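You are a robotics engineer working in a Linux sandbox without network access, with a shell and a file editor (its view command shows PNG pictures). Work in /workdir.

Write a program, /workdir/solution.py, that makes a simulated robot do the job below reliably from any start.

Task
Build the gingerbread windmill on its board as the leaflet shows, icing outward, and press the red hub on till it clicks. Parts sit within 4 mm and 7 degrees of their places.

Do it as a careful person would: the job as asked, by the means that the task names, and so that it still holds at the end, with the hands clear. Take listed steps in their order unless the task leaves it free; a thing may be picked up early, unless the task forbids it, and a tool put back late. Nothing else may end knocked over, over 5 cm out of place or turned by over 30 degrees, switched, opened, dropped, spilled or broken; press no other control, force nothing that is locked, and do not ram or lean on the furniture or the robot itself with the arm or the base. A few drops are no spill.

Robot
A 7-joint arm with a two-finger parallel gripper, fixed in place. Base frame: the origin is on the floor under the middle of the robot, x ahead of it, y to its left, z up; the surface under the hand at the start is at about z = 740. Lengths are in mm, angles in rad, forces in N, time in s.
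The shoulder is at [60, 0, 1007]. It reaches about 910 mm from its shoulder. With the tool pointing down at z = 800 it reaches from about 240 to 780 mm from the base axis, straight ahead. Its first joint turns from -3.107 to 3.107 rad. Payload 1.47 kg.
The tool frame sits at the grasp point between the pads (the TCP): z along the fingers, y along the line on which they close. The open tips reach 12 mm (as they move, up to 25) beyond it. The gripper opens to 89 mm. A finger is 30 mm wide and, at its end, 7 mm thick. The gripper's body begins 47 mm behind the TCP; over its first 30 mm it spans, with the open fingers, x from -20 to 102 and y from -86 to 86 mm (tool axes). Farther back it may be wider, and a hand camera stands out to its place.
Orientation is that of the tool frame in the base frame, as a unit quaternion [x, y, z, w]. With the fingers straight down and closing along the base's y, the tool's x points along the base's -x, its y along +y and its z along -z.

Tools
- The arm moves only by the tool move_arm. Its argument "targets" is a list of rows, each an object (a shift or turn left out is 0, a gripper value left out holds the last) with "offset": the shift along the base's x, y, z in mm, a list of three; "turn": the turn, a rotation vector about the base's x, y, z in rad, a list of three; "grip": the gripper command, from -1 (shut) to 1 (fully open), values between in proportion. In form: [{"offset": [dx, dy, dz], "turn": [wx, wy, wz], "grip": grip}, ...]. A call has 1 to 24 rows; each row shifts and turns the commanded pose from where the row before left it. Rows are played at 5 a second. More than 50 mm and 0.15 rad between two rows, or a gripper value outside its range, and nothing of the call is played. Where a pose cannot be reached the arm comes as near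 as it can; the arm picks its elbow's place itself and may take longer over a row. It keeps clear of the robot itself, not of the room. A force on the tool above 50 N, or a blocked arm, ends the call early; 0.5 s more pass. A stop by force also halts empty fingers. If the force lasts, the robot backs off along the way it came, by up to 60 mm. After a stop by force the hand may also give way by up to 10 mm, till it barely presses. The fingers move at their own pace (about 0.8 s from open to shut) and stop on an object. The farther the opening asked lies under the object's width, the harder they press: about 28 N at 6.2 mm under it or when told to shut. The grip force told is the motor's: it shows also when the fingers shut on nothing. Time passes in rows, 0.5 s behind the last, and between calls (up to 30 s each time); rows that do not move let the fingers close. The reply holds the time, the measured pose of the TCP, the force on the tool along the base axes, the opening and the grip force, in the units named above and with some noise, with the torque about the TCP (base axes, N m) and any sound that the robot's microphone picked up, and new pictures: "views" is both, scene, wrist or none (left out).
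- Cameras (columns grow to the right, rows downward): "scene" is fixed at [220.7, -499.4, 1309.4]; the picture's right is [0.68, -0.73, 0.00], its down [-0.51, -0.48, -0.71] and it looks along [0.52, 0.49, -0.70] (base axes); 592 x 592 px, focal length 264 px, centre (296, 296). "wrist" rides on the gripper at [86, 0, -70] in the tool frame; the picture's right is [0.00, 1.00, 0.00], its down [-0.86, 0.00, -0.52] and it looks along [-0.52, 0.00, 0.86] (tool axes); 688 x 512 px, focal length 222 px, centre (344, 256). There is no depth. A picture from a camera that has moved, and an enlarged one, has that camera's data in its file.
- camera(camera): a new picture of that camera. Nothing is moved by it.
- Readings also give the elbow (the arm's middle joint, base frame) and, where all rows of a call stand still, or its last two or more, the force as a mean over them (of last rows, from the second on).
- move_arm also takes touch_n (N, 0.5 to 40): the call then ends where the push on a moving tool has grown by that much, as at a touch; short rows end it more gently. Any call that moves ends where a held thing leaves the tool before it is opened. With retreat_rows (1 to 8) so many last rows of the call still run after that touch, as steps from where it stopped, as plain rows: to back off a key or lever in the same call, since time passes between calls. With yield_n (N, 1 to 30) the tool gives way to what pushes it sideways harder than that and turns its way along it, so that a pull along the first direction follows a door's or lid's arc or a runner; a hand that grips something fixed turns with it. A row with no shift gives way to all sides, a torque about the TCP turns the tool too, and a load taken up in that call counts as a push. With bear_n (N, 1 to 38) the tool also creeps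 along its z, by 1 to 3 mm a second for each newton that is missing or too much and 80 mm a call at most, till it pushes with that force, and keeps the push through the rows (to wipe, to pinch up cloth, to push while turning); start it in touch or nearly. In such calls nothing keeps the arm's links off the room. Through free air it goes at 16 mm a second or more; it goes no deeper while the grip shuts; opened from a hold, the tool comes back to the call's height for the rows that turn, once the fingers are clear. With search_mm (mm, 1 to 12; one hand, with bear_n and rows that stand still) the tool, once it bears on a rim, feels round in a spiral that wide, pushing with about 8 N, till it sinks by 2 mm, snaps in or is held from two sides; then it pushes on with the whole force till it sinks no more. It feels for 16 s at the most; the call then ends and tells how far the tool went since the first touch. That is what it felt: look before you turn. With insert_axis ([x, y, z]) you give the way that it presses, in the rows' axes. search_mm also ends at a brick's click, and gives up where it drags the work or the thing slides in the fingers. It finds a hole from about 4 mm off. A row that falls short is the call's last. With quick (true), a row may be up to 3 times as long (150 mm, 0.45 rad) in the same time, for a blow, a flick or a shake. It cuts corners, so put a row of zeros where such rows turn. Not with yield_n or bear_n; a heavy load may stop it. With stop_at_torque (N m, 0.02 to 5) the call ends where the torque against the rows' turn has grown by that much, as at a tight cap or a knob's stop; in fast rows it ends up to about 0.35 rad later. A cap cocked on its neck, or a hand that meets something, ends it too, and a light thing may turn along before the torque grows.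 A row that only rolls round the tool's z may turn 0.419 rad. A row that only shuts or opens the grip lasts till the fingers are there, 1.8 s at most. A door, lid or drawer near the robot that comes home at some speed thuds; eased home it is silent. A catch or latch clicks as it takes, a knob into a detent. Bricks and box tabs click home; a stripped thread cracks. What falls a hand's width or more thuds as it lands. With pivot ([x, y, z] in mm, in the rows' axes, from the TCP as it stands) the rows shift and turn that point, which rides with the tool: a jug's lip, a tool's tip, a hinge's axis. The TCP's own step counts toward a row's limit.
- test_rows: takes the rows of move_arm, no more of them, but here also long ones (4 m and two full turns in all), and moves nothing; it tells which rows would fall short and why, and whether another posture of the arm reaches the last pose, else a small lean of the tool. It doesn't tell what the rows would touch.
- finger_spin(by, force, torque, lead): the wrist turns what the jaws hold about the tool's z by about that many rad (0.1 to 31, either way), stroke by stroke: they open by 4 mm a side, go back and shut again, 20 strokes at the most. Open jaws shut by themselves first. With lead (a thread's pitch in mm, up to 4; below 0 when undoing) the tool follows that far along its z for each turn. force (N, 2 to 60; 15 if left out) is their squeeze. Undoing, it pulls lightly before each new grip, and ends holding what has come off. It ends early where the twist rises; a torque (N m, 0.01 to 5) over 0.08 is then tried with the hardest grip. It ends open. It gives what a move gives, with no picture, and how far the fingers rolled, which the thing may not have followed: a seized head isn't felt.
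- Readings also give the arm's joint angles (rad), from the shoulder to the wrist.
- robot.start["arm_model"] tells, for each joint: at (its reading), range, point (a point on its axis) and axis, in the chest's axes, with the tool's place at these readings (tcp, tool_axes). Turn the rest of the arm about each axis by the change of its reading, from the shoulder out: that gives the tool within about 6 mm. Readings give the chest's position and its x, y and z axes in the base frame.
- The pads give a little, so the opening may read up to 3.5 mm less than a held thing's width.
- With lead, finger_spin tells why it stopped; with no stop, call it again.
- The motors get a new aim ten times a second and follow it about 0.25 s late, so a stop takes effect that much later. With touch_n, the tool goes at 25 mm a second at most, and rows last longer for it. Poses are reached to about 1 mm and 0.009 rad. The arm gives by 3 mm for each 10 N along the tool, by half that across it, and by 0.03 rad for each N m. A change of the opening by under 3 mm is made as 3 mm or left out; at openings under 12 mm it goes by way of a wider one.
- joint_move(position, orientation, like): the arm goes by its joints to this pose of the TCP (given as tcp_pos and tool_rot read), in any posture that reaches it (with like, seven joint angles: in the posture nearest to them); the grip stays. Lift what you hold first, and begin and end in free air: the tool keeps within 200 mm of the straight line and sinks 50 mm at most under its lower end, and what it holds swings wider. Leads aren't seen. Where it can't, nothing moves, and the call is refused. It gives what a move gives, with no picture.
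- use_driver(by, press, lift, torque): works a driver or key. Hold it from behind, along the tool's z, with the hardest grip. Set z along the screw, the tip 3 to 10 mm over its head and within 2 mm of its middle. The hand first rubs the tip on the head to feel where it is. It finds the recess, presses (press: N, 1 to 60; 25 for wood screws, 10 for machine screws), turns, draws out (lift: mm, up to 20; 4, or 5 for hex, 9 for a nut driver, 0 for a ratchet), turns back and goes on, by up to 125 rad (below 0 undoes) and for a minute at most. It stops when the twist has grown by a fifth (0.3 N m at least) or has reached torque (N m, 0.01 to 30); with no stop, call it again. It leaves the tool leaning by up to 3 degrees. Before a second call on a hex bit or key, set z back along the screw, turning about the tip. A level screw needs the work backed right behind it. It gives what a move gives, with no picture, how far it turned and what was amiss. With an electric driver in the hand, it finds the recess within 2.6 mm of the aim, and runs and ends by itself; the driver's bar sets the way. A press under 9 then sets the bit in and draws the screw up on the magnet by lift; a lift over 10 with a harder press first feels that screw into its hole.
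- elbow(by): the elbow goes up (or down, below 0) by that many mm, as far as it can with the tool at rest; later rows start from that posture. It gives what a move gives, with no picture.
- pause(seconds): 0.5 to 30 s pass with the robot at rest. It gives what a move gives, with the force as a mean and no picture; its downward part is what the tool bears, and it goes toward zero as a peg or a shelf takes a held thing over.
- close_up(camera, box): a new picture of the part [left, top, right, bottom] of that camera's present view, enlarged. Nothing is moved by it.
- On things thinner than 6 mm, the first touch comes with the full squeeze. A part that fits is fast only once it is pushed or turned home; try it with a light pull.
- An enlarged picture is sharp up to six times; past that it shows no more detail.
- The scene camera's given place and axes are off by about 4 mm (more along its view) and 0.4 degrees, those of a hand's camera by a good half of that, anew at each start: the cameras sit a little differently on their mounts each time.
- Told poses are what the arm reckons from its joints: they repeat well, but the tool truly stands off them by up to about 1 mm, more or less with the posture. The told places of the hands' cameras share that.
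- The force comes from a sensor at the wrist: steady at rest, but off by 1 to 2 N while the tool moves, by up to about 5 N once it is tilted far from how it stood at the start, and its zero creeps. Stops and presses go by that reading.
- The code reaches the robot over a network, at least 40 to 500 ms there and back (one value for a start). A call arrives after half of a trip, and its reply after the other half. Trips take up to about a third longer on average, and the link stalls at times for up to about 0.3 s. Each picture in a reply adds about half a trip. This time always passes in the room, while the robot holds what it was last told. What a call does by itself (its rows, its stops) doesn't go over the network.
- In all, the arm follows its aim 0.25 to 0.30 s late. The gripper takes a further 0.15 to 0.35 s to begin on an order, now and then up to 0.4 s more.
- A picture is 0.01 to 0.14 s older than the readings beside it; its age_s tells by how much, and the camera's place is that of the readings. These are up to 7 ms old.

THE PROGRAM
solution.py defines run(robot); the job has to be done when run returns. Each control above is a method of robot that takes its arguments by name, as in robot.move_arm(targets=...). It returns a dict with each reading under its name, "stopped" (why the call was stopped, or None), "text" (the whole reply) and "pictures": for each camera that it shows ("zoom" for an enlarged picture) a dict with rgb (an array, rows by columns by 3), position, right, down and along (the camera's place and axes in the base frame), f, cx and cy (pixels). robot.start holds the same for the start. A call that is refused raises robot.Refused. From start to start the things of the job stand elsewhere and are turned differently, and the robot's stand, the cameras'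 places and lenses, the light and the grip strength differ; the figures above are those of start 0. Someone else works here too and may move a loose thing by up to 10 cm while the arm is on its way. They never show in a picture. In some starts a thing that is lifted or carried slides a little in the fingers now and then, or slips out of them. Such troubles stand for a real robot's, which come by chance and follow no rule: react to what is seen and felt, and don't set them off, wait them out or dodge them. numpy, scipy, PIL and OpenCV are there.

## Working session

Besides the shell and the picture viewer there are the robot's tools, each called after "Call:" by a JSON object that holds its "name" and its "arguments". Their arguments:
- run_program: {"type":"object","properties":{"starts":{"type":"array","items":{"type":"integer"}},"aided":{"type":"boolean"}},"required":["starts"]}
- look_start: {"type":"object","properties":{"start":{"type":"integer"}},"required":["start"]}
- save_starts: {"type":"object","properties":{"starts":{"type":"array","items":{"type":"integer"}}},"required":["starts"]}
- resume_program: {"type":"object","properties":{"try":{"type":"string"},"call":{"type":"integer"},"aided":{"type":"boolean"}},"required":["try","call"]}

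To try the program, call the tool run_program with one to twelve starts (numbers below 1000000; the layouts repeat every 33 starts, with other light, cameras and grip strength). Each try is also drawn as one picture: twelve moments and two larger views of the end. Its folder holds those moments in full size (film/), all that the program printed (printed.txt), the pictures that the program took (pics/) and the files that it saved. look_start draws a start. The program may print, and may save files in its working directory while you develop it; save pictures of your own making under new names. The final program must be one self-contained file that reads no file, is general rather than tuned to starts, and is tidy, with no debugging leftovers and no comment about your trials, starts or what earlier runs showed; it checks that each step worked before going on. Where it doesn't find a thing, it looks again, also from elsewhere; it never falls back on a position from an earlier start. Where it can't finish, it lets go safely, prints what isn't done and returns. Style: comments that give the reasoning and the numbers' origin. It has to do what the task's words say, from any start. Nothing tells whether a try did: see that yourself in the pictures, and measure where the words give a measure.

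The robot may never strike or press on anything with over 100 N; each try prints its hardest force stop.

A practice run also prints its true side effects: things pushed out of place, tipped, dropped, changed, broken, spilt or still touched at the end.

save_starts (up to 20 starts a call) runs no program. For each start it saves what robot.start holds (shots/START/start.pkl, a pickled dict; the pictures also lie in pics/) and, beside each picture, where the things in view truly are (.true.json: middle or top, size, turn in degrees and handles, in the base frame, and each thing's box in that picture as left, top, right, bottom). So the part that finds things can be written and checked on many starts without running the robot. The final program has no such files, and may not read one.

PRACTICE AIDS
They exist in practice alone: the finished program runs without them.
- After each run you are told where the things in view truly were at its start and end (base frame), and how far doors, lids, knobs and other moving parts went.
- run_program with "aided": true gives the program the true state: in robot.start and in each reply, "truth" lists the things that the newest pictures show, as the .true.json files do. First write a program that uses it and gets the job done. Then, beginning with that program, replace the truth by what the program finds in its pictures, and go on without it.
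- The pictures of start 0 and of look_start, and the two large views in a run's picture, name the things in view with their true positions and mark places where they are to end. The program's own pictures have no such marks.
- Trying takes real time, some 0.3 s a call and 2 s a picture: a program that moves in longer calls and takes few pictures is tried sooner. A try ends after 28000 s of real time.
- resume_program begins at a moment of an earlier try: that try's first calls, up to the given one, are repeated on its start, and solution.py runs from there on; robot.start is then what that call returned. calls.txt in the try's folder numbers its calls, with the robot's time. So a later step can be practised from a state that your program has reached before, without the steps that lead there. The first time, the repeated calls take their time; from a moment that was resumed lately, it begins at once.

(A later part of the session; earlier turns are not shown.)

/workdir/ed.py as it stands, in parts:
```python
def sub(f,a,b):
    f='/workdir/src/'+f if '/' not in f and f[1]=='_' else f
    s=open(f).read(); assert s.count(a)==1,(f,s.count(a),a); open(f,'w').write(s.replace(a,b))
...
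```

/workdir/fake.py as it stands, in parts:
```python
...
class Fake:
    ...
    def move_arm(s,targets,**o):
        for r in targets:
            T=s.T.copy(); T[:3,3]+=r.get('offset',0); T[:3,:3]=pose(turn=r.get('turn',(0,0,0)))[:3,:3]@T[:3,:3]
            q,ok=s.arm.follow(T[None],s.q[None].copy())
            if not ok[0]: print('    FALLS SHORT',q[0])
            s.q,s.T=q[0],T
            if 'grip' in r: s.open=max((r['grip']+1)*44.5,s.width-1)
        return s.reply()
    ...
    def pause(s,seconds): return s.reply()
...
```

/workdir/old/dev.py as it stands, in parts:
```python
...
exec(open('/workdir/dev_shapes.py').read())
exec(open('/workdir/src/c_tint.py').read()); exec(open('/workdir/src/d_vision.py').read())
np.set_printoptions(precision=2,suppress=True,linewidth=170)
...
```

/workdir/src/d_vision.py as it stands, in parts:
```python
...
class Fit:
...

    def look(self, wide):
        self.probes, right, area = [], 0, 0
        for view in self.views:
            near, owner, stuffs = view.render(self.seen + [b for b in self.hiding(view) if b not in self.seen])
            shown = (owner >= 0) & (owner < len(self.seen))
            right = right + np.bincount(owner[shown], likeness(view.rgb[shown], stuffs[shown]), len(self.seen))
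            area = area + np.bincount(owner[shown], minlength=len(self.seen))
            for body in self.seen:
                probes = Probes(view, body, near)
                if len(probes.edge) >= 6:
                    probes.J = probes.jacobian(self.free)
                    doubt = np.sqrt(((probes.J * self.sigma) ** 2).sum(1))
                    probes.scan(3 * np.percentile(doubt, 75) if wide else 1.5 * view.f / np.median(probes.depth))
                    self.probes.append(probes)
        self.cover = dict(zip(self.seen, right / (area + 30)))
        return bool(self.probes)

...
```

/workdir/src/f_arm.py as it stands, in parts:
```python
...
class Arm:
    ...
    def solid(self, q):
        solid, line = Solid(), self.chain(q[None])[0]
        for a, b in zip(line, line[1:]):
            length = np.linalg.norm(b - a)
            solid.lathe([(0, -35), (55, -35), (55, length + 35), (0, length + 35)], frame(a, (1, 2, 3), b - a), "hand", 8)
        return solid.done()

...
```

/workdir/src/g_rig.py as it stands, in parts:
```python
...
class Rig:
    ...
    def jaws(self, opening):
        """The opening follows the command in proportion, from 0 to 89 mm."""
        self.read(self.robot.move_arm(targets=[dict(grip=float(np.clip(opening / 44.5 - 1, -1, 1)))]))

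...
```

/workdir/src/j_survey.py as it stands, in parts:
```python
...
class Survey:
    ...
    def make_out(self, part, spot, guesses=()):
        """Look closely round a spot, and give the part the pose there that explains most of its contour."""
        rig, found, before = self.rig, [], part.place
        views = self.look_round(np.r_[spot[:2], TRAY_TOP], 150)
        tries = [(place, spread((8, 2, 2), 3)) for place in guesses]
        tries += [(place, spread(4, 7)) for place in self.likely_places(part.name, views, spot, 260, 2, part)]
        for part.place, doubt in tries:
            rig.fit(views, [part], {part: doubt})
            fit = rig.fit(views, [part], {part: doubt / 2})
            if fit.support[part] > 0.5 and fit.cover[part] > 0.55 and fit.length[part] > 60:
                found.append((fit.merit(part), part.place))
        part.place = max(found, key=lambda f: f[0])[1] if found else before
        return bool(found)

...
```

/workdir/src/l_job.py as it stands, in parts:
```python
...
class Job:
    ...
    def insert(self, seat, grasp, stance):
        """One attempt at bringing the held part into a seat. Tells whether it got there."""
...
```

```bash
cd /workdir; cat src/l_job.py src/m_run.py; cat devh.py mk.py s4.py ed.py
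```

```text
# ------------------------------------------------------------------- the job

FIRM = spread((0.7, 0.3, 0.7), (0.4, 0.5, 0.4))     # how well a part's pose between the pads is known when taken
SLID = spread((5, 0.5, 5), (0.6, 7, 0.6))           # and should it have slid between them


class Job:
    def __init__(self, robot):
        self.rig = Rig(robot)
        self.survey = Survey(self.rig)
        self.built = {}         # the part in each filled seat

    @property
    def board(self):
        return self.survey.board

    def seat_pose(self, seat):
        """Where a seat is now: the parts have some play, and the seat goes with those that it lies on."""
        if not seat.anchors:
            return (seat.tray or self.board).at() @ seat.pose
        drawn = np.vstack([apply(SEATS[a].pose, contacts(seat.name, a)) for a in seat.anchors])
        real = np.vstack([apply(self.built[a].at(), contacts(seat.name, a)) for a in seat.anchors])
        turn = Rotation.align_vectors(real - real.mean(0), drawn - drawn.mean(0))[0]
        return pose(real.mean(0), turn.as_rotvec()) @ shifted(seat.pose, -drawn.mean(0))

    def way_out(self, seat):
        return self.seat_pose(seat)[:3, :3] @ seat.pose[:3, :3].T @ unit(seat.out)

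    def misfit(self, seat, part):
        """How far a part is off its place, as a share of the 4 mm and 7 degrees that are allowed."""
        at, shares = inv(self.board.at()) @ part.at(), []
        for twin in twins(seat.kind):
            off = inv(seat.pose @ twin) @ at
            axis = AXES.get(seat.kind)
            angle = np.linalg.norm(turn_of(off)) if axis is None else np.arccos(min(off[axis, axis], 1))
            shares.append(max(np.linalg.norm(apply(off, part.solid.middle) - part.solid.middle) / 4, angle / (7 * DEG)))
        return min(shares)

    def rests(self, part):
        """Free places on the trays, where a part can wait to be taken in another way."""
        solid, others = part.solid, self.rig.cloud([part, self.board] + self.survey.trays)
        for tray, packing in zip(self.survey.trays, PACKING):
            for place, height in resting_places(packing, part.name):
                box = tray.at() @ place @ pose(solid.middle)
                if box_distance(box[None], (solid.high - solid.low)[None] / 2, others) > 5:
                    yield Seat("rest", part.name, place, height * EZ, [], tray)

    # Choosing what to do

    def pick_end(self, part, at=None):
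        at, out = part.at() if at is None else at, 30 * EZ
        for seat in SEATS.values():     # a part that sits amiss comes out the way that it went in
            depth = np.linalg.norm(seat.out)
            if seat.kind == part.name and gap(self.board.at() @ seat.pose, at)[0] < min(depth, 55) + 15:
                out = self.way_out(seat) * (depth + STANDOFF)
        turns = twins(part.name) if part.name in AXES else [np.eye(4)]
        return End(self.rig, [Berth(0, at @ turn, out) for turn in turns], [part])

    def drop_end(self, seat, part=None):
        at, out = self.seat_pose(seat), self.way_out(seat) * (np.linalg.norm(seat.out) + STANDOFF)
        offsets = [(0, twin) for twin in twins(seat.kind)] if seat.tray else releases(seat.kind)
        return End(self.rig, [Berth(cost, at @ offset, out, offset) for cost, offset in offsets], [part])

    def by_way_of_a_rest(self, part, pick, drop):
        """The first carry of two, with the cost of both."""
        first_grasps, options = grasps_of("hub ends" if part.name == "hub" else part.name), []
        middle = (pick.berths[0].pose + drop.berths[0].pose) / 2
        for rest in sorted(self.rests(part), key=lambda r: np.linalg.norm((self.seat_pose(r) - middle)[:3, 3])):
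            second = plan(grasps_of(part.name), self.pick_end(part, self.seat_pose(rest)), drop)
            first = plan(first_grasps, pick, self.drop_end(rest, part)) if second.grasp else second
            options.append((first.cost + second.cost, part, rest, first))
            if options[-1][0] < 2.5:
                break
        return min(options, key=lambda o: o[0], default=(np.inf,))

    def loose(self, kind):
        return [part for part in self.survey.parts if part.name == kind and part not in self.built.values()]

    def choose(self, seats):
        """The farther seat comes first, since the hand leans in from the robot's side; with it the part that
        leaves an easy second one. A part that lies amiss on the board goes before all, to its nearest seat."""
        seats = sorted(seats, key=lambda seat: -gap(self.seat_pose(seat), pose(self.rig.arm.shoulder))[0])
        kind = seats[0].kind
        parts = self.loose(kind)
        if amiss := [part for part in parts if part.parent is self.board][:1]:
            parts, seats = amiss, [min(seats, key=lambda seat: gap(self.seat_pose(seat), amiss[0].at())[0])]
        picks, drops = [self.pick_end(part) for part in parts], [self.drop_end(seat) for seat in seats]
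        options = []
        for k, part in enumerate(parts):
            if kind == "hub" and abs(part.at()[2, 3] - TRAY_TOP - RESTING["hub"][0]) < 2:
                continue        # the posts of its cradle leave only its two ends to the fingers
            first = plan(grasps_of(kind), picks[k], drops[0])
            second = plan(grasps_of(kind), picks[1 - k], drops[1]).cost if len(parts) == len(seats) == 2 else 0
            options.append((first.cost + min(second, 50), part, seats[0], first))
        if not any(np.isfinite(option[0]) for option in options):
            options = [self.by_way_of_a_rest(part, pick, drops[0]) for part, pick in zip(parts, picks)]
        best = min(options, key=lambda o: o[0], default=(np.inf,))
        if not np.isfinite(best[0]):
            raise Trouble(f"the arm has no way to bring the {seats[0].name} to its place")
        return best[1:]

    # Taking a part

    def aim_at(self, part):
        """Fit a part, and all else on its tray, from just above the grasp. Tells whether it was there."""
        rig, base = self.rig, part.parent
        middle = apply(part.at(), part.solid.middle)
        view = rig.picture(apply(part.at(), part.solid.corners) + 50 * np.sign(apply(part.at(), part.solid.corners) - middle))
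        if base is None or part.name == "sack":
            upward = np.abs(part.at()[2, :3])
            fit = rig.fit([view], [part], {part: spread(3 - 2.3 * upward, 0.5 + 3 * upward)})
        else:
            fit = rig.fit([view], self.survey.riders(base),
                          {base: spread((2, 2, 1), (0.1, 0.1, 0.4)), part: spread((0.7, 0.4, 0.2), (0.2, 0.1, 0.4))})
        return fit.cover[part] > 0.5 and fit.support[part] > 0.4

    def take(self, part, grasp, stance):
        rig = self.rig
        part.place = part.place @ inv(part.at()) @ stance.berth.pose
        rig.jaws(grasp.width + PLAY)
        rig.travel(backed(part.at() @ grasp.pose, grasp), stance.q)
        if not self.aim_at(part):
            raise Trouble(f"the {part.name} is not where it was seen")
        goal = part.at() @ grasp.pose
        rig.glide((goal @ pose(-EZ * (grasp.depth + 3)), 6))
        if not rig.glide((goal @ pose(-EZ * 3), 3), (goal, 1.5), touch_n=3.5):
            self.back_off(grasp)
            raise Trouble(f"the fingers met something on their way to the {part.name}")
        # The pads centre and square the part; what is left of the miss lies in their plane.
        miss = twist(inv(rig.tool) @ goal) * (1, 0, 1, 0, 1, 0)
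        # Marzipan gives by 1.2 mm a newton and keeps a dent from 7 N on, so a sack is squeezed by 3.5 mm only.
        rig.jaws(grasp.width - 3.5 if part.name == "sack" else 0)
        if not grasp.width - 5 < rig.opening < grasp.width + 1.5 or rig.grip < 0.6:
            self.back_off(grasp)
            raise Trouble(f"the jaws have missed the {part.name}")
        rig.hold.place = pose(EZ * (reach_of_tips(grasp.width) - 8))
        part.place, part.parent = inv(rig.hold.place) @ pose(miss[:3], miss[3:]) @ inv(grasp.pose), rig.hold
        rig.held, rig.held_opening = part, rig.opening
        if not rig.glide((shifted(rig.tool, stance.berth.out), 4), touch_n=8):
            rig.glide((goal, 4), touch_n=3)
            self.back_off(grasp)
            raise Trouble(f"the {part.name} does not come out")

    def back_off(self, grasp):
        """Let go of what is held, and draw the fingers back from round it."""
        if self.rig.held:
            self.rig.let_go()
        self.rig.jaws(grasp.width + PLAY)
        self.rig.glide((backed(self.rig.tool, grasp), 5))

    # Setting it down

    def observe(self, seat, part, play=0.6):
        """Fit a part, held or set down, and all round its seat. Tells whether the part was made out.

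        Each camera shows the part and the seat in one picture, so the arm's own errors drop out.
        """
        rig, base = self.rig, seat.tray or self.board
        both = np.vstack([apply(at, part.solid.corners) for at in (part.at(rig.tool), self.seat_pose(seat))])
        area = np.vstack([both + way for way in np.r_[np.eye(3), -np.eye(3)] * 35])
        views = [rig.picture(area), rig.picture(area, rig.scene)]
        others = [t for t in rig.things if t.parent is base and t is not part]
        free = {base: spread((1.2, 1.2, 0.7), (0.1, 0.1, 0.3)), rig.scene: spread(1, 0.05)}
        if not seat.tray:
            anchors = [self.built[a] for a in seat.anchors]
            free.update({t: spread((play, play, 0.2), 0.7 * play) if t in anchors else spread(0.3, 0.25) for t in others})
        mover, likely, possible = (rig.hold, FIRM, SLID) if part is rig.held else (part, spread(1, 1), spread(4, 5))
        before = {body: body.place for body in [mover, *free]}
        fit = rig.fit(views, [part, base] + others, {**free, mover: likely})
        if not seat.tray and fit.support[base] < 0.4:
            for body, place in before.items():
                body.place = place
            raise Moved("the board is not where it was")
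        # A pose farther off has to explain clearly more of the contour. A held part may also have swung round.
        best = mover.place
        for swung in (0, 20, -20, 45, -45, 70, -70):
            if swung and (fit.support[part] > 0.6 or part is not rig.held):
                break
            mover.place = before[mover] @ pose(turn=EY * swung * DEG)
            for _ in range(3):
                wide = rig.fit(views, [part], {mover: possible}, passes=4)
                if wide.merit(part) < fit.merit(part) + 5 + 0.02 * fit.length[part]:
                    break
                fit, best = wide, mover.place
        mover.place = best if fit.support[part] > 0.45 else before[mover]
        return fit.support[part] > 0.45

    def present(self, seat):
        """Hold the part up over its seat, turned so that the scene camera sees much of it, and fit it there."""
        rig, part = self.rig, self.rig.held
        over = shifted(rig.tool, self.seat_pose(seat)[:3, 3] - part.at(rig.tool)[:3, 3])
        inward = unit((rig.arm.shoulder - over[:3, 3]) * (1, 1, 0))
        tools = np.array([shifted(over, EZ * lift + inward * near) @ pose(turn=over[2, :3] * turn * DEG)
                          for lift, near in ((70, 0), (130, 0), (200, 0), (130, 100), (200, 200))
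                          for turn in (0, 30, -30, 60, -60, 90, -90)])
        q, strain = rig.arm.postures(tools)
        shown = np.array([rig.shown(T, p) if np.isfinite(s) and rig.free([T], 25) else 0
                          for T, p, s in zip(tools, q, strain)])
        rig.visit(tools[[k for k in np.argsort(-shown) if shown[k] > 0.6 * shown.max()]], 25)
        if not self.observe(seat, part) and rig.grip < 0.6:
            raise Dropped(f"the {rig.let_go().name} is no longer in the fingers")

    def advance(self, goal, way, start):
        """Bring the held part along a way to a goal, from `start` mm before it. Tells how far it falls short.

        A push from above is borne by the board; one from the side tips the house at some 2 N.
        """
        rig, part = self.rig, self.rig.held
        touch, end = (3, -1) if way[2] > 0.5 else (1.5, 0.3)
        ahead = part.solid.cloud @ goal[:3, :3].T @ way
        tip = part.solid.cloud[ahead < ahead.min() + 1].mean(0)
        stages, stalled = [*np.linspace(start, 2, 2 + int(start / 20)), end], np.inf
        while stages:
            # The arm leaves small turns undone, so each stage steers the part's leading end and not the tool.
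            miss = apply(goal, tip) + way * stages[0] - apply(part.at(rig.tool), tip)
            through = rig.glide((shifted(rig.tool, miss), 1.5 if stages[1:] else 0.7), touch_n=touch)
            left = (apply(part.at(rig.tool), tip) - apply(goal, tip)) @ way
            if through:
                stages.pop(0)
            elif left < 1.5 or left > stalled - 1:
                break
            else:
                stalled = left
        return left

    def insert(self, seat, grasp, stance):
        """One attempt at bringing the held part into a seat. Tells whether it got there."""
        rig, part = self.rig, self.rig.held
        rig.travel(shifted(stance.berth.pose, stance.berth.out) @ grasp.pose, stance.q,
                   None if seat.tray else self.survey.watch_board)
        seen = self.observe(seat, part)
        slid = np.linalg.norm(apply(part.at(grasp.pose), part.solid.corners) - part.solid.corners, axis=1).max()
        if not seen or slid > 5:
            return False
        goal, way = self.seat_pose(seat) @ stance.berth.tag, self.way_out(seat)
        depth = np.linalg.norm(seat.out)
        before = shifted(goal, way * (depth + 6)) @ inv(part.at(np.eye(4)))
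        rig.glide((before, 3))
        if self.advance(goal, way, depth + 2) < 2:
            return True
        rig.glide((shifted(before, way * (STANDOFF - 6)), 3))
        return False

    def reconsider(self, seats, grasp):
        """The first of the seats that the part can go into the way it is held now, with that grasp and a stance."""
        part = self.rig.held
        body = apply(part.at(np.eye(4)), part.solid.cloud)
        top = body[np.abs(body[:, 0]) < 20, 2].min(initial=0)
        grasp = grasp._replace(pose=inv(part.at(np.eye(4))), depth=reach_of_tips(grasp.width) - top)
        for seat in seats:
            drop = self.drop_end(seat, part)
            drop.reach([grasp])
            if drop.stance(grasp).berth:
                return seat, grasp, drop.stance(grasp)
        raise Trouble(f"the {part.name} sits too badly in the fingers to be set down")

    def put(self, seat, grasp, stance):
        """Set the held part into a seat; if it will not go in, into a rest, to be taken anew."""
        part = self.rig.held
        for attempt in range(8):
            try:
                if attempt:
                    self.present(seat)
                    seat, grasp, stance = self.reconsider([seat] * (attempt != 4) + [*self.rests(part)], grasp)
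                if self.insert(seat, grasp, stance):
< truncated lines 267-286 >
...e", "hub", "front gable"))
        seat = SEATS["hub"]._replace(anchors=["axle", "sail"] + GABLES)

        def astride(height, side):
            front, back = apply(hub.at(), -16 * EY), apply(gable.at(), (0, HALF, RIDGE))
            ends = apply(inv(axle.at()), [front, back])[:, 1]
            across = np.cross(axle.at()[:3, 1], EZ) * side
            return frame(apply(axle.at(), EY * ends.mean()) + EZ * (height + reach_of_tips(54)), across, -EZ)

        for _ in range(4):
            rig.jaws(56 + PLAY)
            if not rig.visit([astride(45, side) for side in (1, -1)], margin=3):
                raise Trouble("the arm cannot get over the hub")
            side = min((1, -1), key=lambda s: gap(rig.tool, astride(45, s))[1])
            try:
                self.observe(seat, hub)
                rig.glide((astride(36, side), 4))
                if rig.glide((astride(6, side), 3), touch_n=3):
                    rig.jaws(0)
                rig.jaws(56 + PLAY)
                rig.glide((astride(45, side), 5))
                self.observe(seat, hub, play=1.2)
            except Moved:
                self.survey.follow_board()
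            if self.clicked():
                return
        raise Trouble("the hub has not clicked")

    def clicked(self):
        return any("snap" in sound or "click" in sound for sound in self.rig.sounds)

    # The whole job

    def carry(self, seats):
        """Bring one part toward one of the seats. Whatever goes wrong, the part is found again and its pose known."""
        rig = self.rig
        part, seat, way = self.choose(seats)
        rested = part.at()
        try:
            self.take(part, way.grasp, way.pick)
            self.put(seat, way.grasp, way.drop)
        except Trouble as trouble:
            if rig.held:
                raise
            print(f"Trying again: {trouble}")
            if isinstance(trouble, Dropped):
                self.back_off(way.grasp)
            if isinstance(trouble, Moved):
                self.survey.follow_board()
            last, part.place, part.parent = part.at(), rested, None
            self.survey.locate(part, apply(last, part.solid.middle), [rested, last, self.seat_pose(seat)])
        for seat in seats:
            if self.misfit(seat, part) < 1:
                self.built[seat.name] = part

    def gather_sacks(self, count):
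        """The sacks stand or lie anywhere and were seen from afar at best, so each gets a close look."""
        while len(self.loose("sack")) < count:
            self.survey.add(Body("sack", SOLIDS["sack"], pose(self.board.at()[:3, 3] - 100 * EZ)))
        for sack in self.loose("sack"):
            self.survey.locate(sack, sack.at()[:3, 3])

    def build(self):
        for step in STEPS:
            for attempt in itertools.count():
                seats = [seat for seat in step if seat.name not in self.built]
                if not seats:
                    break
                if attempt == 6 * len(step):
                    raise Trouble(f"the {seats[0].name} does not stay in its place")
                if attempt == 0 and seats[0].kind == "sack":
                    self.gather_sacks(len(seats))
                self.carry(seats)
            if step[0].kind == "hub" and not self.clicked():
                self.press_hub()

    def inspect(self):
        """A last look from all sides. Tells which parts are off their places, and frees those that can be set anew."""
        rig, board, amiss = self.rig, self.board, []
        views = self.survey.look_round(board.at()[:3, 3], 170)
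        if not self.survey.board_stays(views[0]):
            self.survey.follow_board()
            views = self.survey.look_round(board.at()[:3, 3], 170)
        rig.fit(views, self.survey.riders(board), {board: spread((2, 2, 1), (0.1, 0.1, 0.5)), rig.scene: spread(1, 0.05)})
        for name, part in list(self.built.items()):
            fit = rig.fit(views, [part], {part: spread(1, 1)})
            gone = fit.length[part] > 100 and fit.support[part] < 0.3 and fit.cover[part] < 0.5
            if gone or self.misfit(SEATS[name], part) > 1:
                amiss.append(name)
                if part.name in ("stick", "point", "fence", "sack"):    # nothing rests on these
                    self.survey.locate(part, apply(part.at(), part.solid.middle), [part.at()])
                    if self.misfit(SEATS[name], part) > 1:
                        del self.built[name]
        return amiss

    def withdraw(self):
        """Lower what is still held onto a tray till it touches, let go, and take the hand up out of the way."""
        rig = self.rig
        if part := rig.held:
            middle = apply(part.at(rig.tool), part.solid.middle)
            rig.visit([shifted(rig.tool, apply(tray.at(), (x, 0, height)) - middle)
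                       for height in (150, 220) for tray in self.survey.trays for x in (-100, 0, 100)])
            rig.glide((shifted(rig.tool, -400 * EZ), 5), touch_n=2)
            rig.let_go()
            rig.jaws(rig.opening + 2 * PLAY)
        rig.follow(rig.perches(rig.tool, rig.q, rig.cloud()[::3])[1:4])


def run(robot):
    job, amiss = Job(robot), []
    try:
        job.survey.begin()
        for _ in range(3):
            job.build()
            amiss = job.inspect()
            if len(job.built) == len(SEATS):
                break
    except (Trouble, robot.Refused) as trouble:
        print(f"Giving up: {trouble}")
    try:
        job.withdraw()
    except (Trouble, robot.Refused) as trouble:
        print(f"The hand could not be taken clear: {trouble}")
    undone = [f"{name} not in its place" for name in SEATS if name in amiss or name not in job.built]
    undone += [] if job.clicked() else ["hub not clicked on"]
    print("Not done: " + ", ".join(undone) if undone else "The windmill is built, and the hub has clicked.")

# ======== development harness (not part of the final program)
import pickle, time, base64, traceback, re, zlib
from PIL import Image
np.set_printoptions(precision=2, suppress=True, linewidth=200)
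DEV = dict(n=0, fits=0, t=0, save=True)

class Spy:
    def __init__(s, robot): s.r = robot; s.start = robot.start; s.Refused = robot.Refused
    def __getattr__(s, name):
        f = getattr(s.r, name)
        def call(**k):
            r = f(**k); DEV['n'] += 1; DEV['t'] = r.get('t', DEV['t']); DEV['last'] = r
            txt = [l for l in r['text'].split('\n') if not re.match(r'(t|tcp_pos|tool_rot|ft_force|torque|opening|finger_force|joint angles|elbow|chest \w+):', l)]
            extra = set(r) - {'t', 'tcp_pos', 'tool_rot', 'ft_force', 'torque', 'opening', 'finger_force', 'joint angles', 'elbow', 'chest position', 'chest axes', 'stopped', 'text', 'pictures', 'mean force', 'truth', 'taken', "joints allow a turn about the tool's z of"}
            extra = {k for k in extra if 'times' not in k and 'stopped in' not in k}
            if extra: print('   #%d %s keys' % (DEV['n'], name), {k: r[k] for k in extra})
            if DEV.get('text'): print('   #%d %s t %.1f' % (DEV['n'], name, DEV['t']), [l for l in txt if not re.match('mean force|joints allow', l)])
            if 'ft_force' in r and name not in ('close_up', 'camera'):
                F = np.array(r['ft_force'])
                odd = [l for l in txt if re.search('sound|click|thud|crack|short|stop|left|slid', l, re.I)]
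                if r['stopped'] or odd or np.linalg.norm(F) > 3 or DEV.get('all'):
                    print('   #%d %s F' % (DEV['n'], name), F, 'open %.1f' % r['opening'], ' | '.join(odd or [str(r['stopped'])]).replace('the force on the tool changed by as much as was asked', 'TOUCH@').split('@')[0][:150])
            return r
        return call

def overlay(fit, vi):
    v = fit.views[vi]; im = np.clip(v.rgb, 0, 255).astype(np.uint8).copy()
    for p in fit.probes:
        if p.view is v and hasattr(p, 'trust'):
            for px, t, c in zip(p.pixels, p.trust, p.contour):
                cv2.circle(im, tuple(np.round(px * 8).astype(int)), 6, ((0, 255, 0) if c else (0, 255, 255)) if t > .15 else (255, 0, 255), -1, cv2.LINE_AA, 3)
    return im

_fit = Rig.fit
def fit_(self, views, seen, free, **o):
    was = {b: b.place for b in free}; t = time.process_time()
    DEV['fits'] += 1
    save = DEV['save'] and not (len(seen) == 1 and len(views) == 2 and o.get('passes') == 4)
    if save: keep_fit('fit%03d.pkl' % DEV['fits'], self, views, seen, free)
    f = _fit(self, views, seen, free, **o)
    d = lambda b: ' '.join('%.1f' % x for x in twist(inv(was[b]) @ b.place) * [1, 1, 1, 57.3, 57.3, 57.3])
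    main = set(free) | {seen[0]}
    big = lambda b: np.abs(twist(inv(was[b]) @ b.place) * [1, 1, 1, 57.3, 57.3, 57.3]).max() > .9
    print('  fit%d #%d' % (DEV['fits'], DEV['n']), '; '.join('%s[%s]' % (b.name, d(b)) for b in free if big(b) or b.name == 'hold' or b is seen[0]), '| sup', ' '.join('%s %.2f/%d c%.2f' % (b.name, f.support[b], f.length[b], f.cover[b]) for b in seen[:2]), '%.1fs' % (time.process_time() - t))
    if save and views: Image.fromarray(np.hstack([np.pad(overlay(f, k), ((0, 592 - views[k].size[1]), (0, 0), (0, 0))) for k in range(len(views))[-3:]])).save('fit%03d.jpg' % DEV['fits'], quality=88)
    return f
Rig.fit = fit_

def solid_key(s):
    for k, v in list(SOLIDS.items()) + [('tray0', TRAYS[0]), ('tray1', TRAYS[1]), ('leaflet', LEAFLET)]:
        if v is s: return k

def keep_fit(name, rig, views, seen, free):
    B = list(dict.fromkeys(rig.things + list(seen) + list(free) + [rig.hold, rig.wrist, rig.scene]))
    ix = lambda b: b if b is None or b is HAND else B.index(b)
    pickle.dump(dict(bodies=[(b.name, solid_key(b.solid), b.place, ix(b.parent)) for b in B], things=[ix(b) for b in rig.things], seen=[ix(b) for b in seen], free={ix(b): s for b, s in free.items()},
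                     views=[(cv2.imencode('.jpg', np.clip(v.rgb * .7, 0, 255).astype(np.uint8), [1, 97, cv2.IMWRITE_JPEG_SAMPLING_FACTOR, cv2.IMWRITE_JPEG_SAMPLING_FACTOR_444])[1], v.f, v.centre, ix(v.mount), v.tool, [(b.solid.faces, b.parent) for b in v.robot]) for v in views]), open(name, 'wb'))

def dump(job):
    rig = job.rig; ix = lambda b: None if b is None else rig.things.index(b)
    sv = job.survey
    return dict(n=DEV['n'], start={k: v for k, v in DEV['start'].items() if k in ('arm_model', 'chest position', 'chest axes')},
                cams={c.name: (c.f, c.size, c.place, c.white) for c in (rig.wrist, rig.scene)},
                things=[(b.name, solid_key(b.solid), b.place, ix(b.parent)) for b in rig.things], board=ix(sv.board),
                trays=[ix(b) for b in sv.trays], parts=[ix(b) for b in sv.parts], built={k: ix(b) for k, b in job.built.items()}, sounds=rig.sounds)

def restore(robot, S):
    st = dict(robot.start); st.update(S['start']); st['pictures'] = {n: dict(f=c[0], cx=c[1][0] / 2, cy=c[1][1] / 2, rgb=np.zeros((c[1][1], c[1][0], 3), np.uint8), position=EX, right=EX, along=EZ) for n, c in S['cams'].items()}
    robot.start = DEV['start'] = st; job = Job(robot); rig = job.rig; sv = job.survey; DEV['n'] = S['n']
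    so = dict(SOLIDS, tray0=TRAYS[0], tray1=TRAYS[1], leaflet=LEAFLET)
    T = rig.things = [Body(n, so[k], p) for n, k, p, _ in S['things']]
    for b, (_, _, _, par) in zip(T, S['things']): b.parent = None if par is None else T[par]
    for c in (rig.wrist, rig.scene): c.place, c.white = S['cams'][c.name][2:]
    sv.board = T[S['board']]
    sv.trays, sv.parts, job.built = [T[i] for i in S['trays']], [T[i] for i in S['parts']], {k: T[i] for k, i in S['built'].items()}
    rig.sounds = S.get('sounds', ['snap'] if 'left roof' in job.built else [])
    return job

def wrap(cls, name, say):
    f = getattr(cls, name)
    def g(self, *a, **k):
        msg = say(self, *a, **k)
        if msg: print(msg)
        return f(self, *a, **k)
    setattr(cls, name, g)

def at_choose(job, seats):
    if job.rig.held is None:
        job.rig.read(job.rig.robot.pause(seconds=0.5)); job.rig.settled = True
        pickle.dump(dump(job), open('state_%d.pkl' % DEV['n'], 'wb'))
    return '== %s at call %d t %.0f' % (seats[0].name if len(seats) == 1 else seats[0].kind, DEV['n'], DEV['t'])
wrap(Job, 'choose', at_choose)
tl = lambda T: np.degrees(np.arccos(np.clip(-T[2, 2], -1, 1)))
wrap(Job, 'take', lambda j, part, g, s, *a: ' take %s g %.2f at %s depth %.0f cost %.2f tilt %.0f q %s' % (part.name, g.cost, g.pose[:3, 3], g.depth, s.cost, tl(s.berth.pose @ g.pose), s.q))
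wrap(Job, 'put', lambda j, seat, g, s, *a: ' put %s cost %.2f tilt %.0f q %s' % (seat.name, s.cost, tl(s.berth.pose @ g.pose), s.q))

wrap(Job, 'present', lambda j, seat: ' PRESENT')
_adv = Job.advance
def adv(j, *a):
    left = _adv(j, *a); print('   left %.1f open %.1f' % (left, j.rig.opening)); return left
Job.advance = adv
def report(job):
    out = []
    for n, p in job.built.items():
        d = inv(SEATS[n].pose) @ p.place
        out.append('%s %s %.0f' % (n, (SEATS[n].pose[:3, :3] @ (apply(d, p.solid.middle) - p.solid.middle)).round(1), gap(d, np.eye(4))[1] / DEG))
    print('BUILT', '; '.join(out).replace('  ', ' '))
_run = globals().get('run')
_Job = Job
wrap(Survey, 'locate', lambda s, p, spot, *a: ' LOCATE %s near %s #%d' % (p.name, spot.round(), DEV['n']))
wrap(Survey, 'follow_board', lambda s: ' FOLLOW BOARD #%d' % DEV['n'])
wrap(Job, 'inspect', lambda j: at_choose(j, [SEATS['stick']._replace(name='inspect')]))
def run(robot):
    global Job
    robot = Spy(robot); DEV['start'] = robot.start
    job = restore(robot, pickle.loads(zlib.decompress(base64.b64decode(STATE)))) if STATE else _Job(robot)
    DEV['job'] = job
    if STATE: job.survey.begin = lambda: None
    def whole():
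        global Job
        Job = lambda r: job
        _run(robot)
    try:
        script(job, whole)
    except Exception:
        try: job.rig.picture(); job.rig.picture(apply(job.board.at(), job.board.solid.corners * 2), job.rig.scene); job.rig.picture(None, job.rig.scene)
        except Exception: pass
        print('\n'.join(l for l in traceback.format_exc().split('\n') if '~~' not in l and '^^' not in l)[-900:])
    report(job)
    print('END call', DEV['n'], 't', DEV['t'])
# mk.py script.py [state.pkl] : build a development solution.py
import sys,glob,base64,zlib
s=''.join(open(f).read() for f in sorted(glob.glob('/workdir/src/[a-w]_*.py')))
st=base64.b64encode(zlib.compress(open(sys.argv[2],'rb').read())).decode() if len(sys.argv)>2 else ''
open('/workdir/solution.py','w').write(s+open('/workdir/devh.py').read()+'\nSTATE = %r\n'%st+open(sys.argv[1]).read())
def script(job, whole):
    whole()
def sub(f,a,b):
    f='/workdir/src/'+f if '/' not in f and f[1]=='_' else f
    s=open(f).read(); assert s.count(a)==1,(f,s.count(a),a); open(f,'w').write(s.replace(a,b))
def cut(f,a,b,new):
    "replace from the start of a up to (not including) the start of b"
    f='/workdir/src/'+f if '/' not in f and f[1]=='_' else f
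    s=open(f).read(); i=s.index(a); j=len(s) if b is None else s.index(b,i+1); open(f,'w').write(s[:i]+new+s[j:])
```

```bash
cd /workdir; sed -n 262,292p src/l_job.py; cat solution.py | tail -50; cat runs/025*/printed.txt | tail -30; cat runs/026*/printed.txt | tail; sed -n 610,630p runs/024_start4/calls.txt | cut -c1-260
```

```text
            try:
                if attempt:
                    self.present(seat)
                    seat, grasp, stance = self.reconsider([seat] * (attempt != 4) + [*self.rests(part)], grasp)
                if self.insert(seat, grasp, stance):
                    break
            except Moved:
                self.survey.follow_board()
            except NoWay as trouble:
                print(f"Trying again: {trouble}")
        else:
            raise Trouble(f"the {part.name} does not go into any place")
        self.back_off(grasp)
        base = seat.tray or self.board
        part.place, part.parent = inv(base.at()) @ self.seat_pose(seat), base
        if not self.observe(seat, part):
            raise Trouble(f"the {part.name} is not seen where it was set down")

    def press_hub(self):
        """The house stands loose and tips at some 2 N, so the jaws pinch hub and front gable together instead.

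        The tips stop 1 mm above the axle, where the front finger still has 5 mm of the hub's face.
        """
        rig = self.rig
        axle, hub, gable = (self.built[name] for name in ("axle", "hub", "front gable"))
        seat = SEATS["hub"]._replace(anchors=["axle", "sail"] + GABLES)

        def astride(height, side):
            front, back = apply(hub.at(), -16 * EY), apply(gable.at(), (0, HALF, RIDGE))
            ends = apply(inv(axle.at()), [front, back])[:, 1]
            across = np.cross(axle.at()[:3, 1], EZ) * side
def run(robot):
    def say(r): return '%.1f:%.1f/%.1f%s' % (r['t'] % 100, r['opening'], r['finger_force'], '!' if r['stopped'] else '')
    def j(o): return robot.move_arm(targets=[dict(grip=o/44.5-1)])
    for seq in ((30, 26.5), (31, 27.5), (29.5, 26), (29, 25.5), (28.5, 25), (28, 24.5)):
        out = [say(j(o)) for o in seq]
        out += [say(robot.camera(camera='wrist')) for _ in range(3)]
        out += [say(robot.pause(seconds=0.5)) for _ in range(3)]
        print(seq, *out, say(j(34)))
    print(robot.test_rows(targets=[dict(offset=[0,0,1])]).keys())
971.2 37.6 0.0 [0.2, -0.1, 0.4] None None
972.6 33.6 0.0 [0.2, -0.2, 0.4] None None
973.7 33.6 0.0 [0.2, -0.2, 0.5] None None
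975.0 29.6 0.1 [0.2, -0.3, 0.4] None None
976.0 29.6 0.1 [0.2, -0.1, 0.5] None None
977.4 25.6 11.0 [0.2, -0.2, 0.5] None None
978.5 26.9 0.2 [0.1, 0.1, 0.4] None None
979.8 38.1 0.0 [0.2, 0.1, 0.4] None None
  File "<frozen runpy>", line 88, in _run_code
  File "solution.py", line 6, in run
    out += [say(robot.camera(camera='wrist')) for _ in range(3)]
            ~~~^^^^^^^^^^^^^^^^^^^^^^^^^^^^^^
  File "solution.py", line 2, in say
    def say(r): return '%.1f:%.1f/%.1f%s' % (r['t'] % 100, r['opening'], r['finger_force'], '!' if r['stopped'] else '')
                                             ~^^^^^
KeyError: 't'
610 958.1 s move_arm
611 961.8 s move_arm
612 964.8 s joint_move
613 965.8 s move_arm
614 966.8 s pause
615 966.9 s close_up
616 968.0 s move_arm
617 971.2 s move_arm
618 973.4 s move_arm
619 974.7 s move_arm
620 976.9 s move_arm
621 978.1 s move_arm
622 979.6 s joint_move
623 980.7 s pause
624 980.8 s camera
625 982.7 s joint_move
626 983.8 s pause
627 983.8 s close_up
628 985.6 s joint_move
629 986.7 s pause
630 986.7 s camera
```

```bash
cd /workdir; cat > solution.py <<'E'
def run(robot):
    def say(r): return '%.1f:%.1f/%.1f%s' % (r['t'] % 100, r['opening'], r['finger_force'], '!' if r['stopped'] else '')
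    def j(o): return robot.move_arm(targets=[dict(grip=o/44.5-1)])
    for seq in ((31.5, 28.4), (31, 27.9), (30.5, 27.4), (30, 26.9), (29.5, 26.4)):
        out = [say(j(o)) for o in seq]
        out += [say(robot.pause(seconds=0.5)) for _ in range(6)]
        print(seq, *out, say(j(35)))
    print(robot.pause(seconds=0.5)['text'])
E
```

```text
(no output)
```

Call:
{"name": "resume_program", "arguments": {"try": "024_start4", "call": 617}}

```text
start 4: the program ran to its end; ended at 1023 s after 46 calls; force stops 0; side effects: none; picture: runs/027_start4/film.png
truly, at the start (base frame, mm): iced windmill board middle [492.0, 255.0, 750.0], turned -44.0 degrees; gingerbread wall middle [251.0, 589.0, 798.0], turned -40.0 degrees; gingerbread gable middle [296.0, 662.0, 823.0], turned -40.0 degrees; gingerbread roof middle [365.0, 492.0, 785.0], turned -40.0 degrees; forked gingerbread tree middle [177.0, 541.0, 784.0], turned -40.0 degrees; pointed gingerbread tree middle [253.0, 476.0, 794.0], turned -40.0 degrees; gingerbread fence middle [329.0, 411.0, 769.0], turned -40.0 degrees; marzipan sack middle [107.0, 388.0, 759.0], turned -27.0 degrees; gingerbread wall middle [761.0, 141.0, 798.0], turned -43.0 degrees; gingerbread gable middle [875.0, 36.0, 823.0], turned -43.0 degrees; gingerbread roof middle [817.0, -27.0, 785.0], turned -43.0 degrees; forked gingerbread tree middle [707.0, 75.0, 784.0], turned -43.0 degrees; pointed gingerbread tree middle [774.0, -103.0, 794.0], turned -43.0 degrees; gingerbread fence middle [713.0, -155.0, 769.0], turned -43.0 degrees; marzipan sack middle [266.0, 411.0, 767.0], turned 149.0 degrees; gingerbread sail cross middle [422.0, 555.0, 822.0], turned -40.0 degrees
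truly, at the end (base frame, mm): iced windmill board middle [492.0, 255.0, 750.0], turned -44.0 degrees; gingerbread wall middle [538.0, 253.0, 804.0], turned 46.0 degrees; gingerbread roof middle [537.0, 255.0, 882.0], turned 46.0 degrees; pointed gingerbread tree middle [600.0, 211.0, 800.0], turned -134.0 degrees; gingerbread fence middle [514.0, 129.0, 775.0], turned 137.0 degrees; marzipan sack middle [108.0, 388.0, 759.0], turned -27.0 degrees; gingerbread wall middle [489.0, 300.0, 804.0], turned -134.0 degrees; gingerbread gable middle [539.0, 303.0, 829.0], turned 136.0 degrees; gingerbread roof middle [491.0, 300.0, 882.0], turned -134.0 degrees; forked gingerbread tree middle [444.0, 363.0, 790.0], turned 136.0 degrees; pointed gingerbread tree middle [445.0, 363.0, 800.0], turned -134.0 degrees; gingerbread fence middle [366.0, 272.0, 775.0], turned -44.0 degrees; marzipan sack middle [457.0, 174.0, 773.0], turned -16.0 degrees; gingerbread sail cross middle [468.0, 230.0, 871.0], turned 136.0 degrees; striped ridge stick middle [514.0, 277.0, 913.0], turned -44.0 degrees; red hub sweet middle [459.0, 220.0, 871.0], turned -43.0 degrees
(31.5, 28.4) 72.4:31.7/0.2 73.7:28.8/0.1 74.7:28.8/0.1 75.8:28.8/0.0 76.8:28.8/0.1 77.9:28.8/0.0 79.0:28.8/0.0 80.0:28.8/0.2 81.6:34.7/0.0
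(31, 27.9) 83.0:30.7/0.1 84.3:28.0/1.3 85.4:28.0/0.7 86.4:28.0/0.8 87.5:28.0/0.7 88.5:28.0/0.9 89.6:28.0/0.4 90.6:28.0/0.6 91.8:35.2/0.1
(30.5, 27.4) 93.0:30.1/0.0 94.3:27.5/1.0 95.6:27.5/1.2 96.6:27.5/1.4 97.7:27.5/1.0 98.7:27.5/0.8 99.8:27.5/1.0 0.8:27.5/0.8 2.0:35.2/0.1
(30, 26.9) 3.2:30.4/0.1 4.5:26.9/0.8 5.6:26.9/0.8 6.6:26.9/1.2 7.7:26.9/1.7 8.7:26.9/1.1 9.9:26.9/1.2 10.9:26.9/0.8 11.9:34.7/0.1
(29.5, 26.4) 12.9:29.6/0.0 14.2:25.6/1.7 15.3:25.6/1.6 16.3:25.6/1.4 17.4:25.6/1.3 18.4:25.6/1.6 19.5:25.6/2.4 20.5:25.6/2.6 21.7:34.4/0.1
t: 1022.8
tcp_pos: [108.2, 395.5, 776.2]
tool_rot: [0.684, 0.709, -0.116, 0.127]
ft_force: [0.2, -0.2, 0.5]
mean force: [0.17, -0.19, 0.43]
torque: [0.06, 0.03, 0.02]
opening: 34.4
finger_force: 0.1
joint angles: [1.412, 0.337, 0.065, 2.18, -0.091, 0.97, -0.063]
elbow: [79.9, 144.9, 1265.9]
chest position: [-0.0, -0.0, 1006.9]
chest axes: [[1.0, 0.0, 0.0], [0.0, 1.0, 0.0], [0.0, 0.0, 1.0]]
```

```bash
cd /workdir; cat > /tmp/e.py <<'E'
import sys; sys.path.insert(0,'/workdir')
from ed import *
sub('l_job.py','''        # Marzipan gives by 1.2 mm a newton and keeps a dent from 7 N on, so a sack is squeezed by 3.5 mm only.
        rig.jaws(grasp.width - 3.5 if part.name == "sack" else 0)
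        if not grasp.width - 5 < rig.opening < grasp.width + 1.5 or rig.grip < 0.6:
''','''        # Marzipan keeps a dent from 7 N on. The jaws' least step, 3 mm, ends 1 mm into a sack and holds it with 1 N.
        for opening in (grasp.width + 2.5, grasp.width - 1) if part.name == "sack" else (0,):
            rig.jaws(opening)
        if not grasp.width - 5 < rig.opening < grasp.width + 1.5:
''')
sub('d_vision.py','''    def look(self, wide):''','''    def shows(self, body):
        """Whether the body is there. Piping, blurred, takes the right colour from up to 70 % of an iced face."""
        return self.support[body] > 0.45 and self.cover[body] > (0.25 if body.solid.decor.any() else 0.5)

    def look(self, wide):''')
sub('l_job.py','return fit.cover[part] > 0.5 and fit.support[part] > 0.4','return fit.shows(part)')
sub('j_survey.py','if fit.support[part] > 0.5 and fit.cover[part] > 0.55 and fit.length[part] > 60:','if fit.shows(part) and fit.length[part] > 60:')
sub('l_job.py','if swung and (fit.support[part] > 0.6 or part is not rig.held):','if swung and (fit.support[part] > 0.55 or part is not rig.held):')
E
python3 /tmp/e.py; python3 mk.py s4.py
```

```text
(no output)
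```

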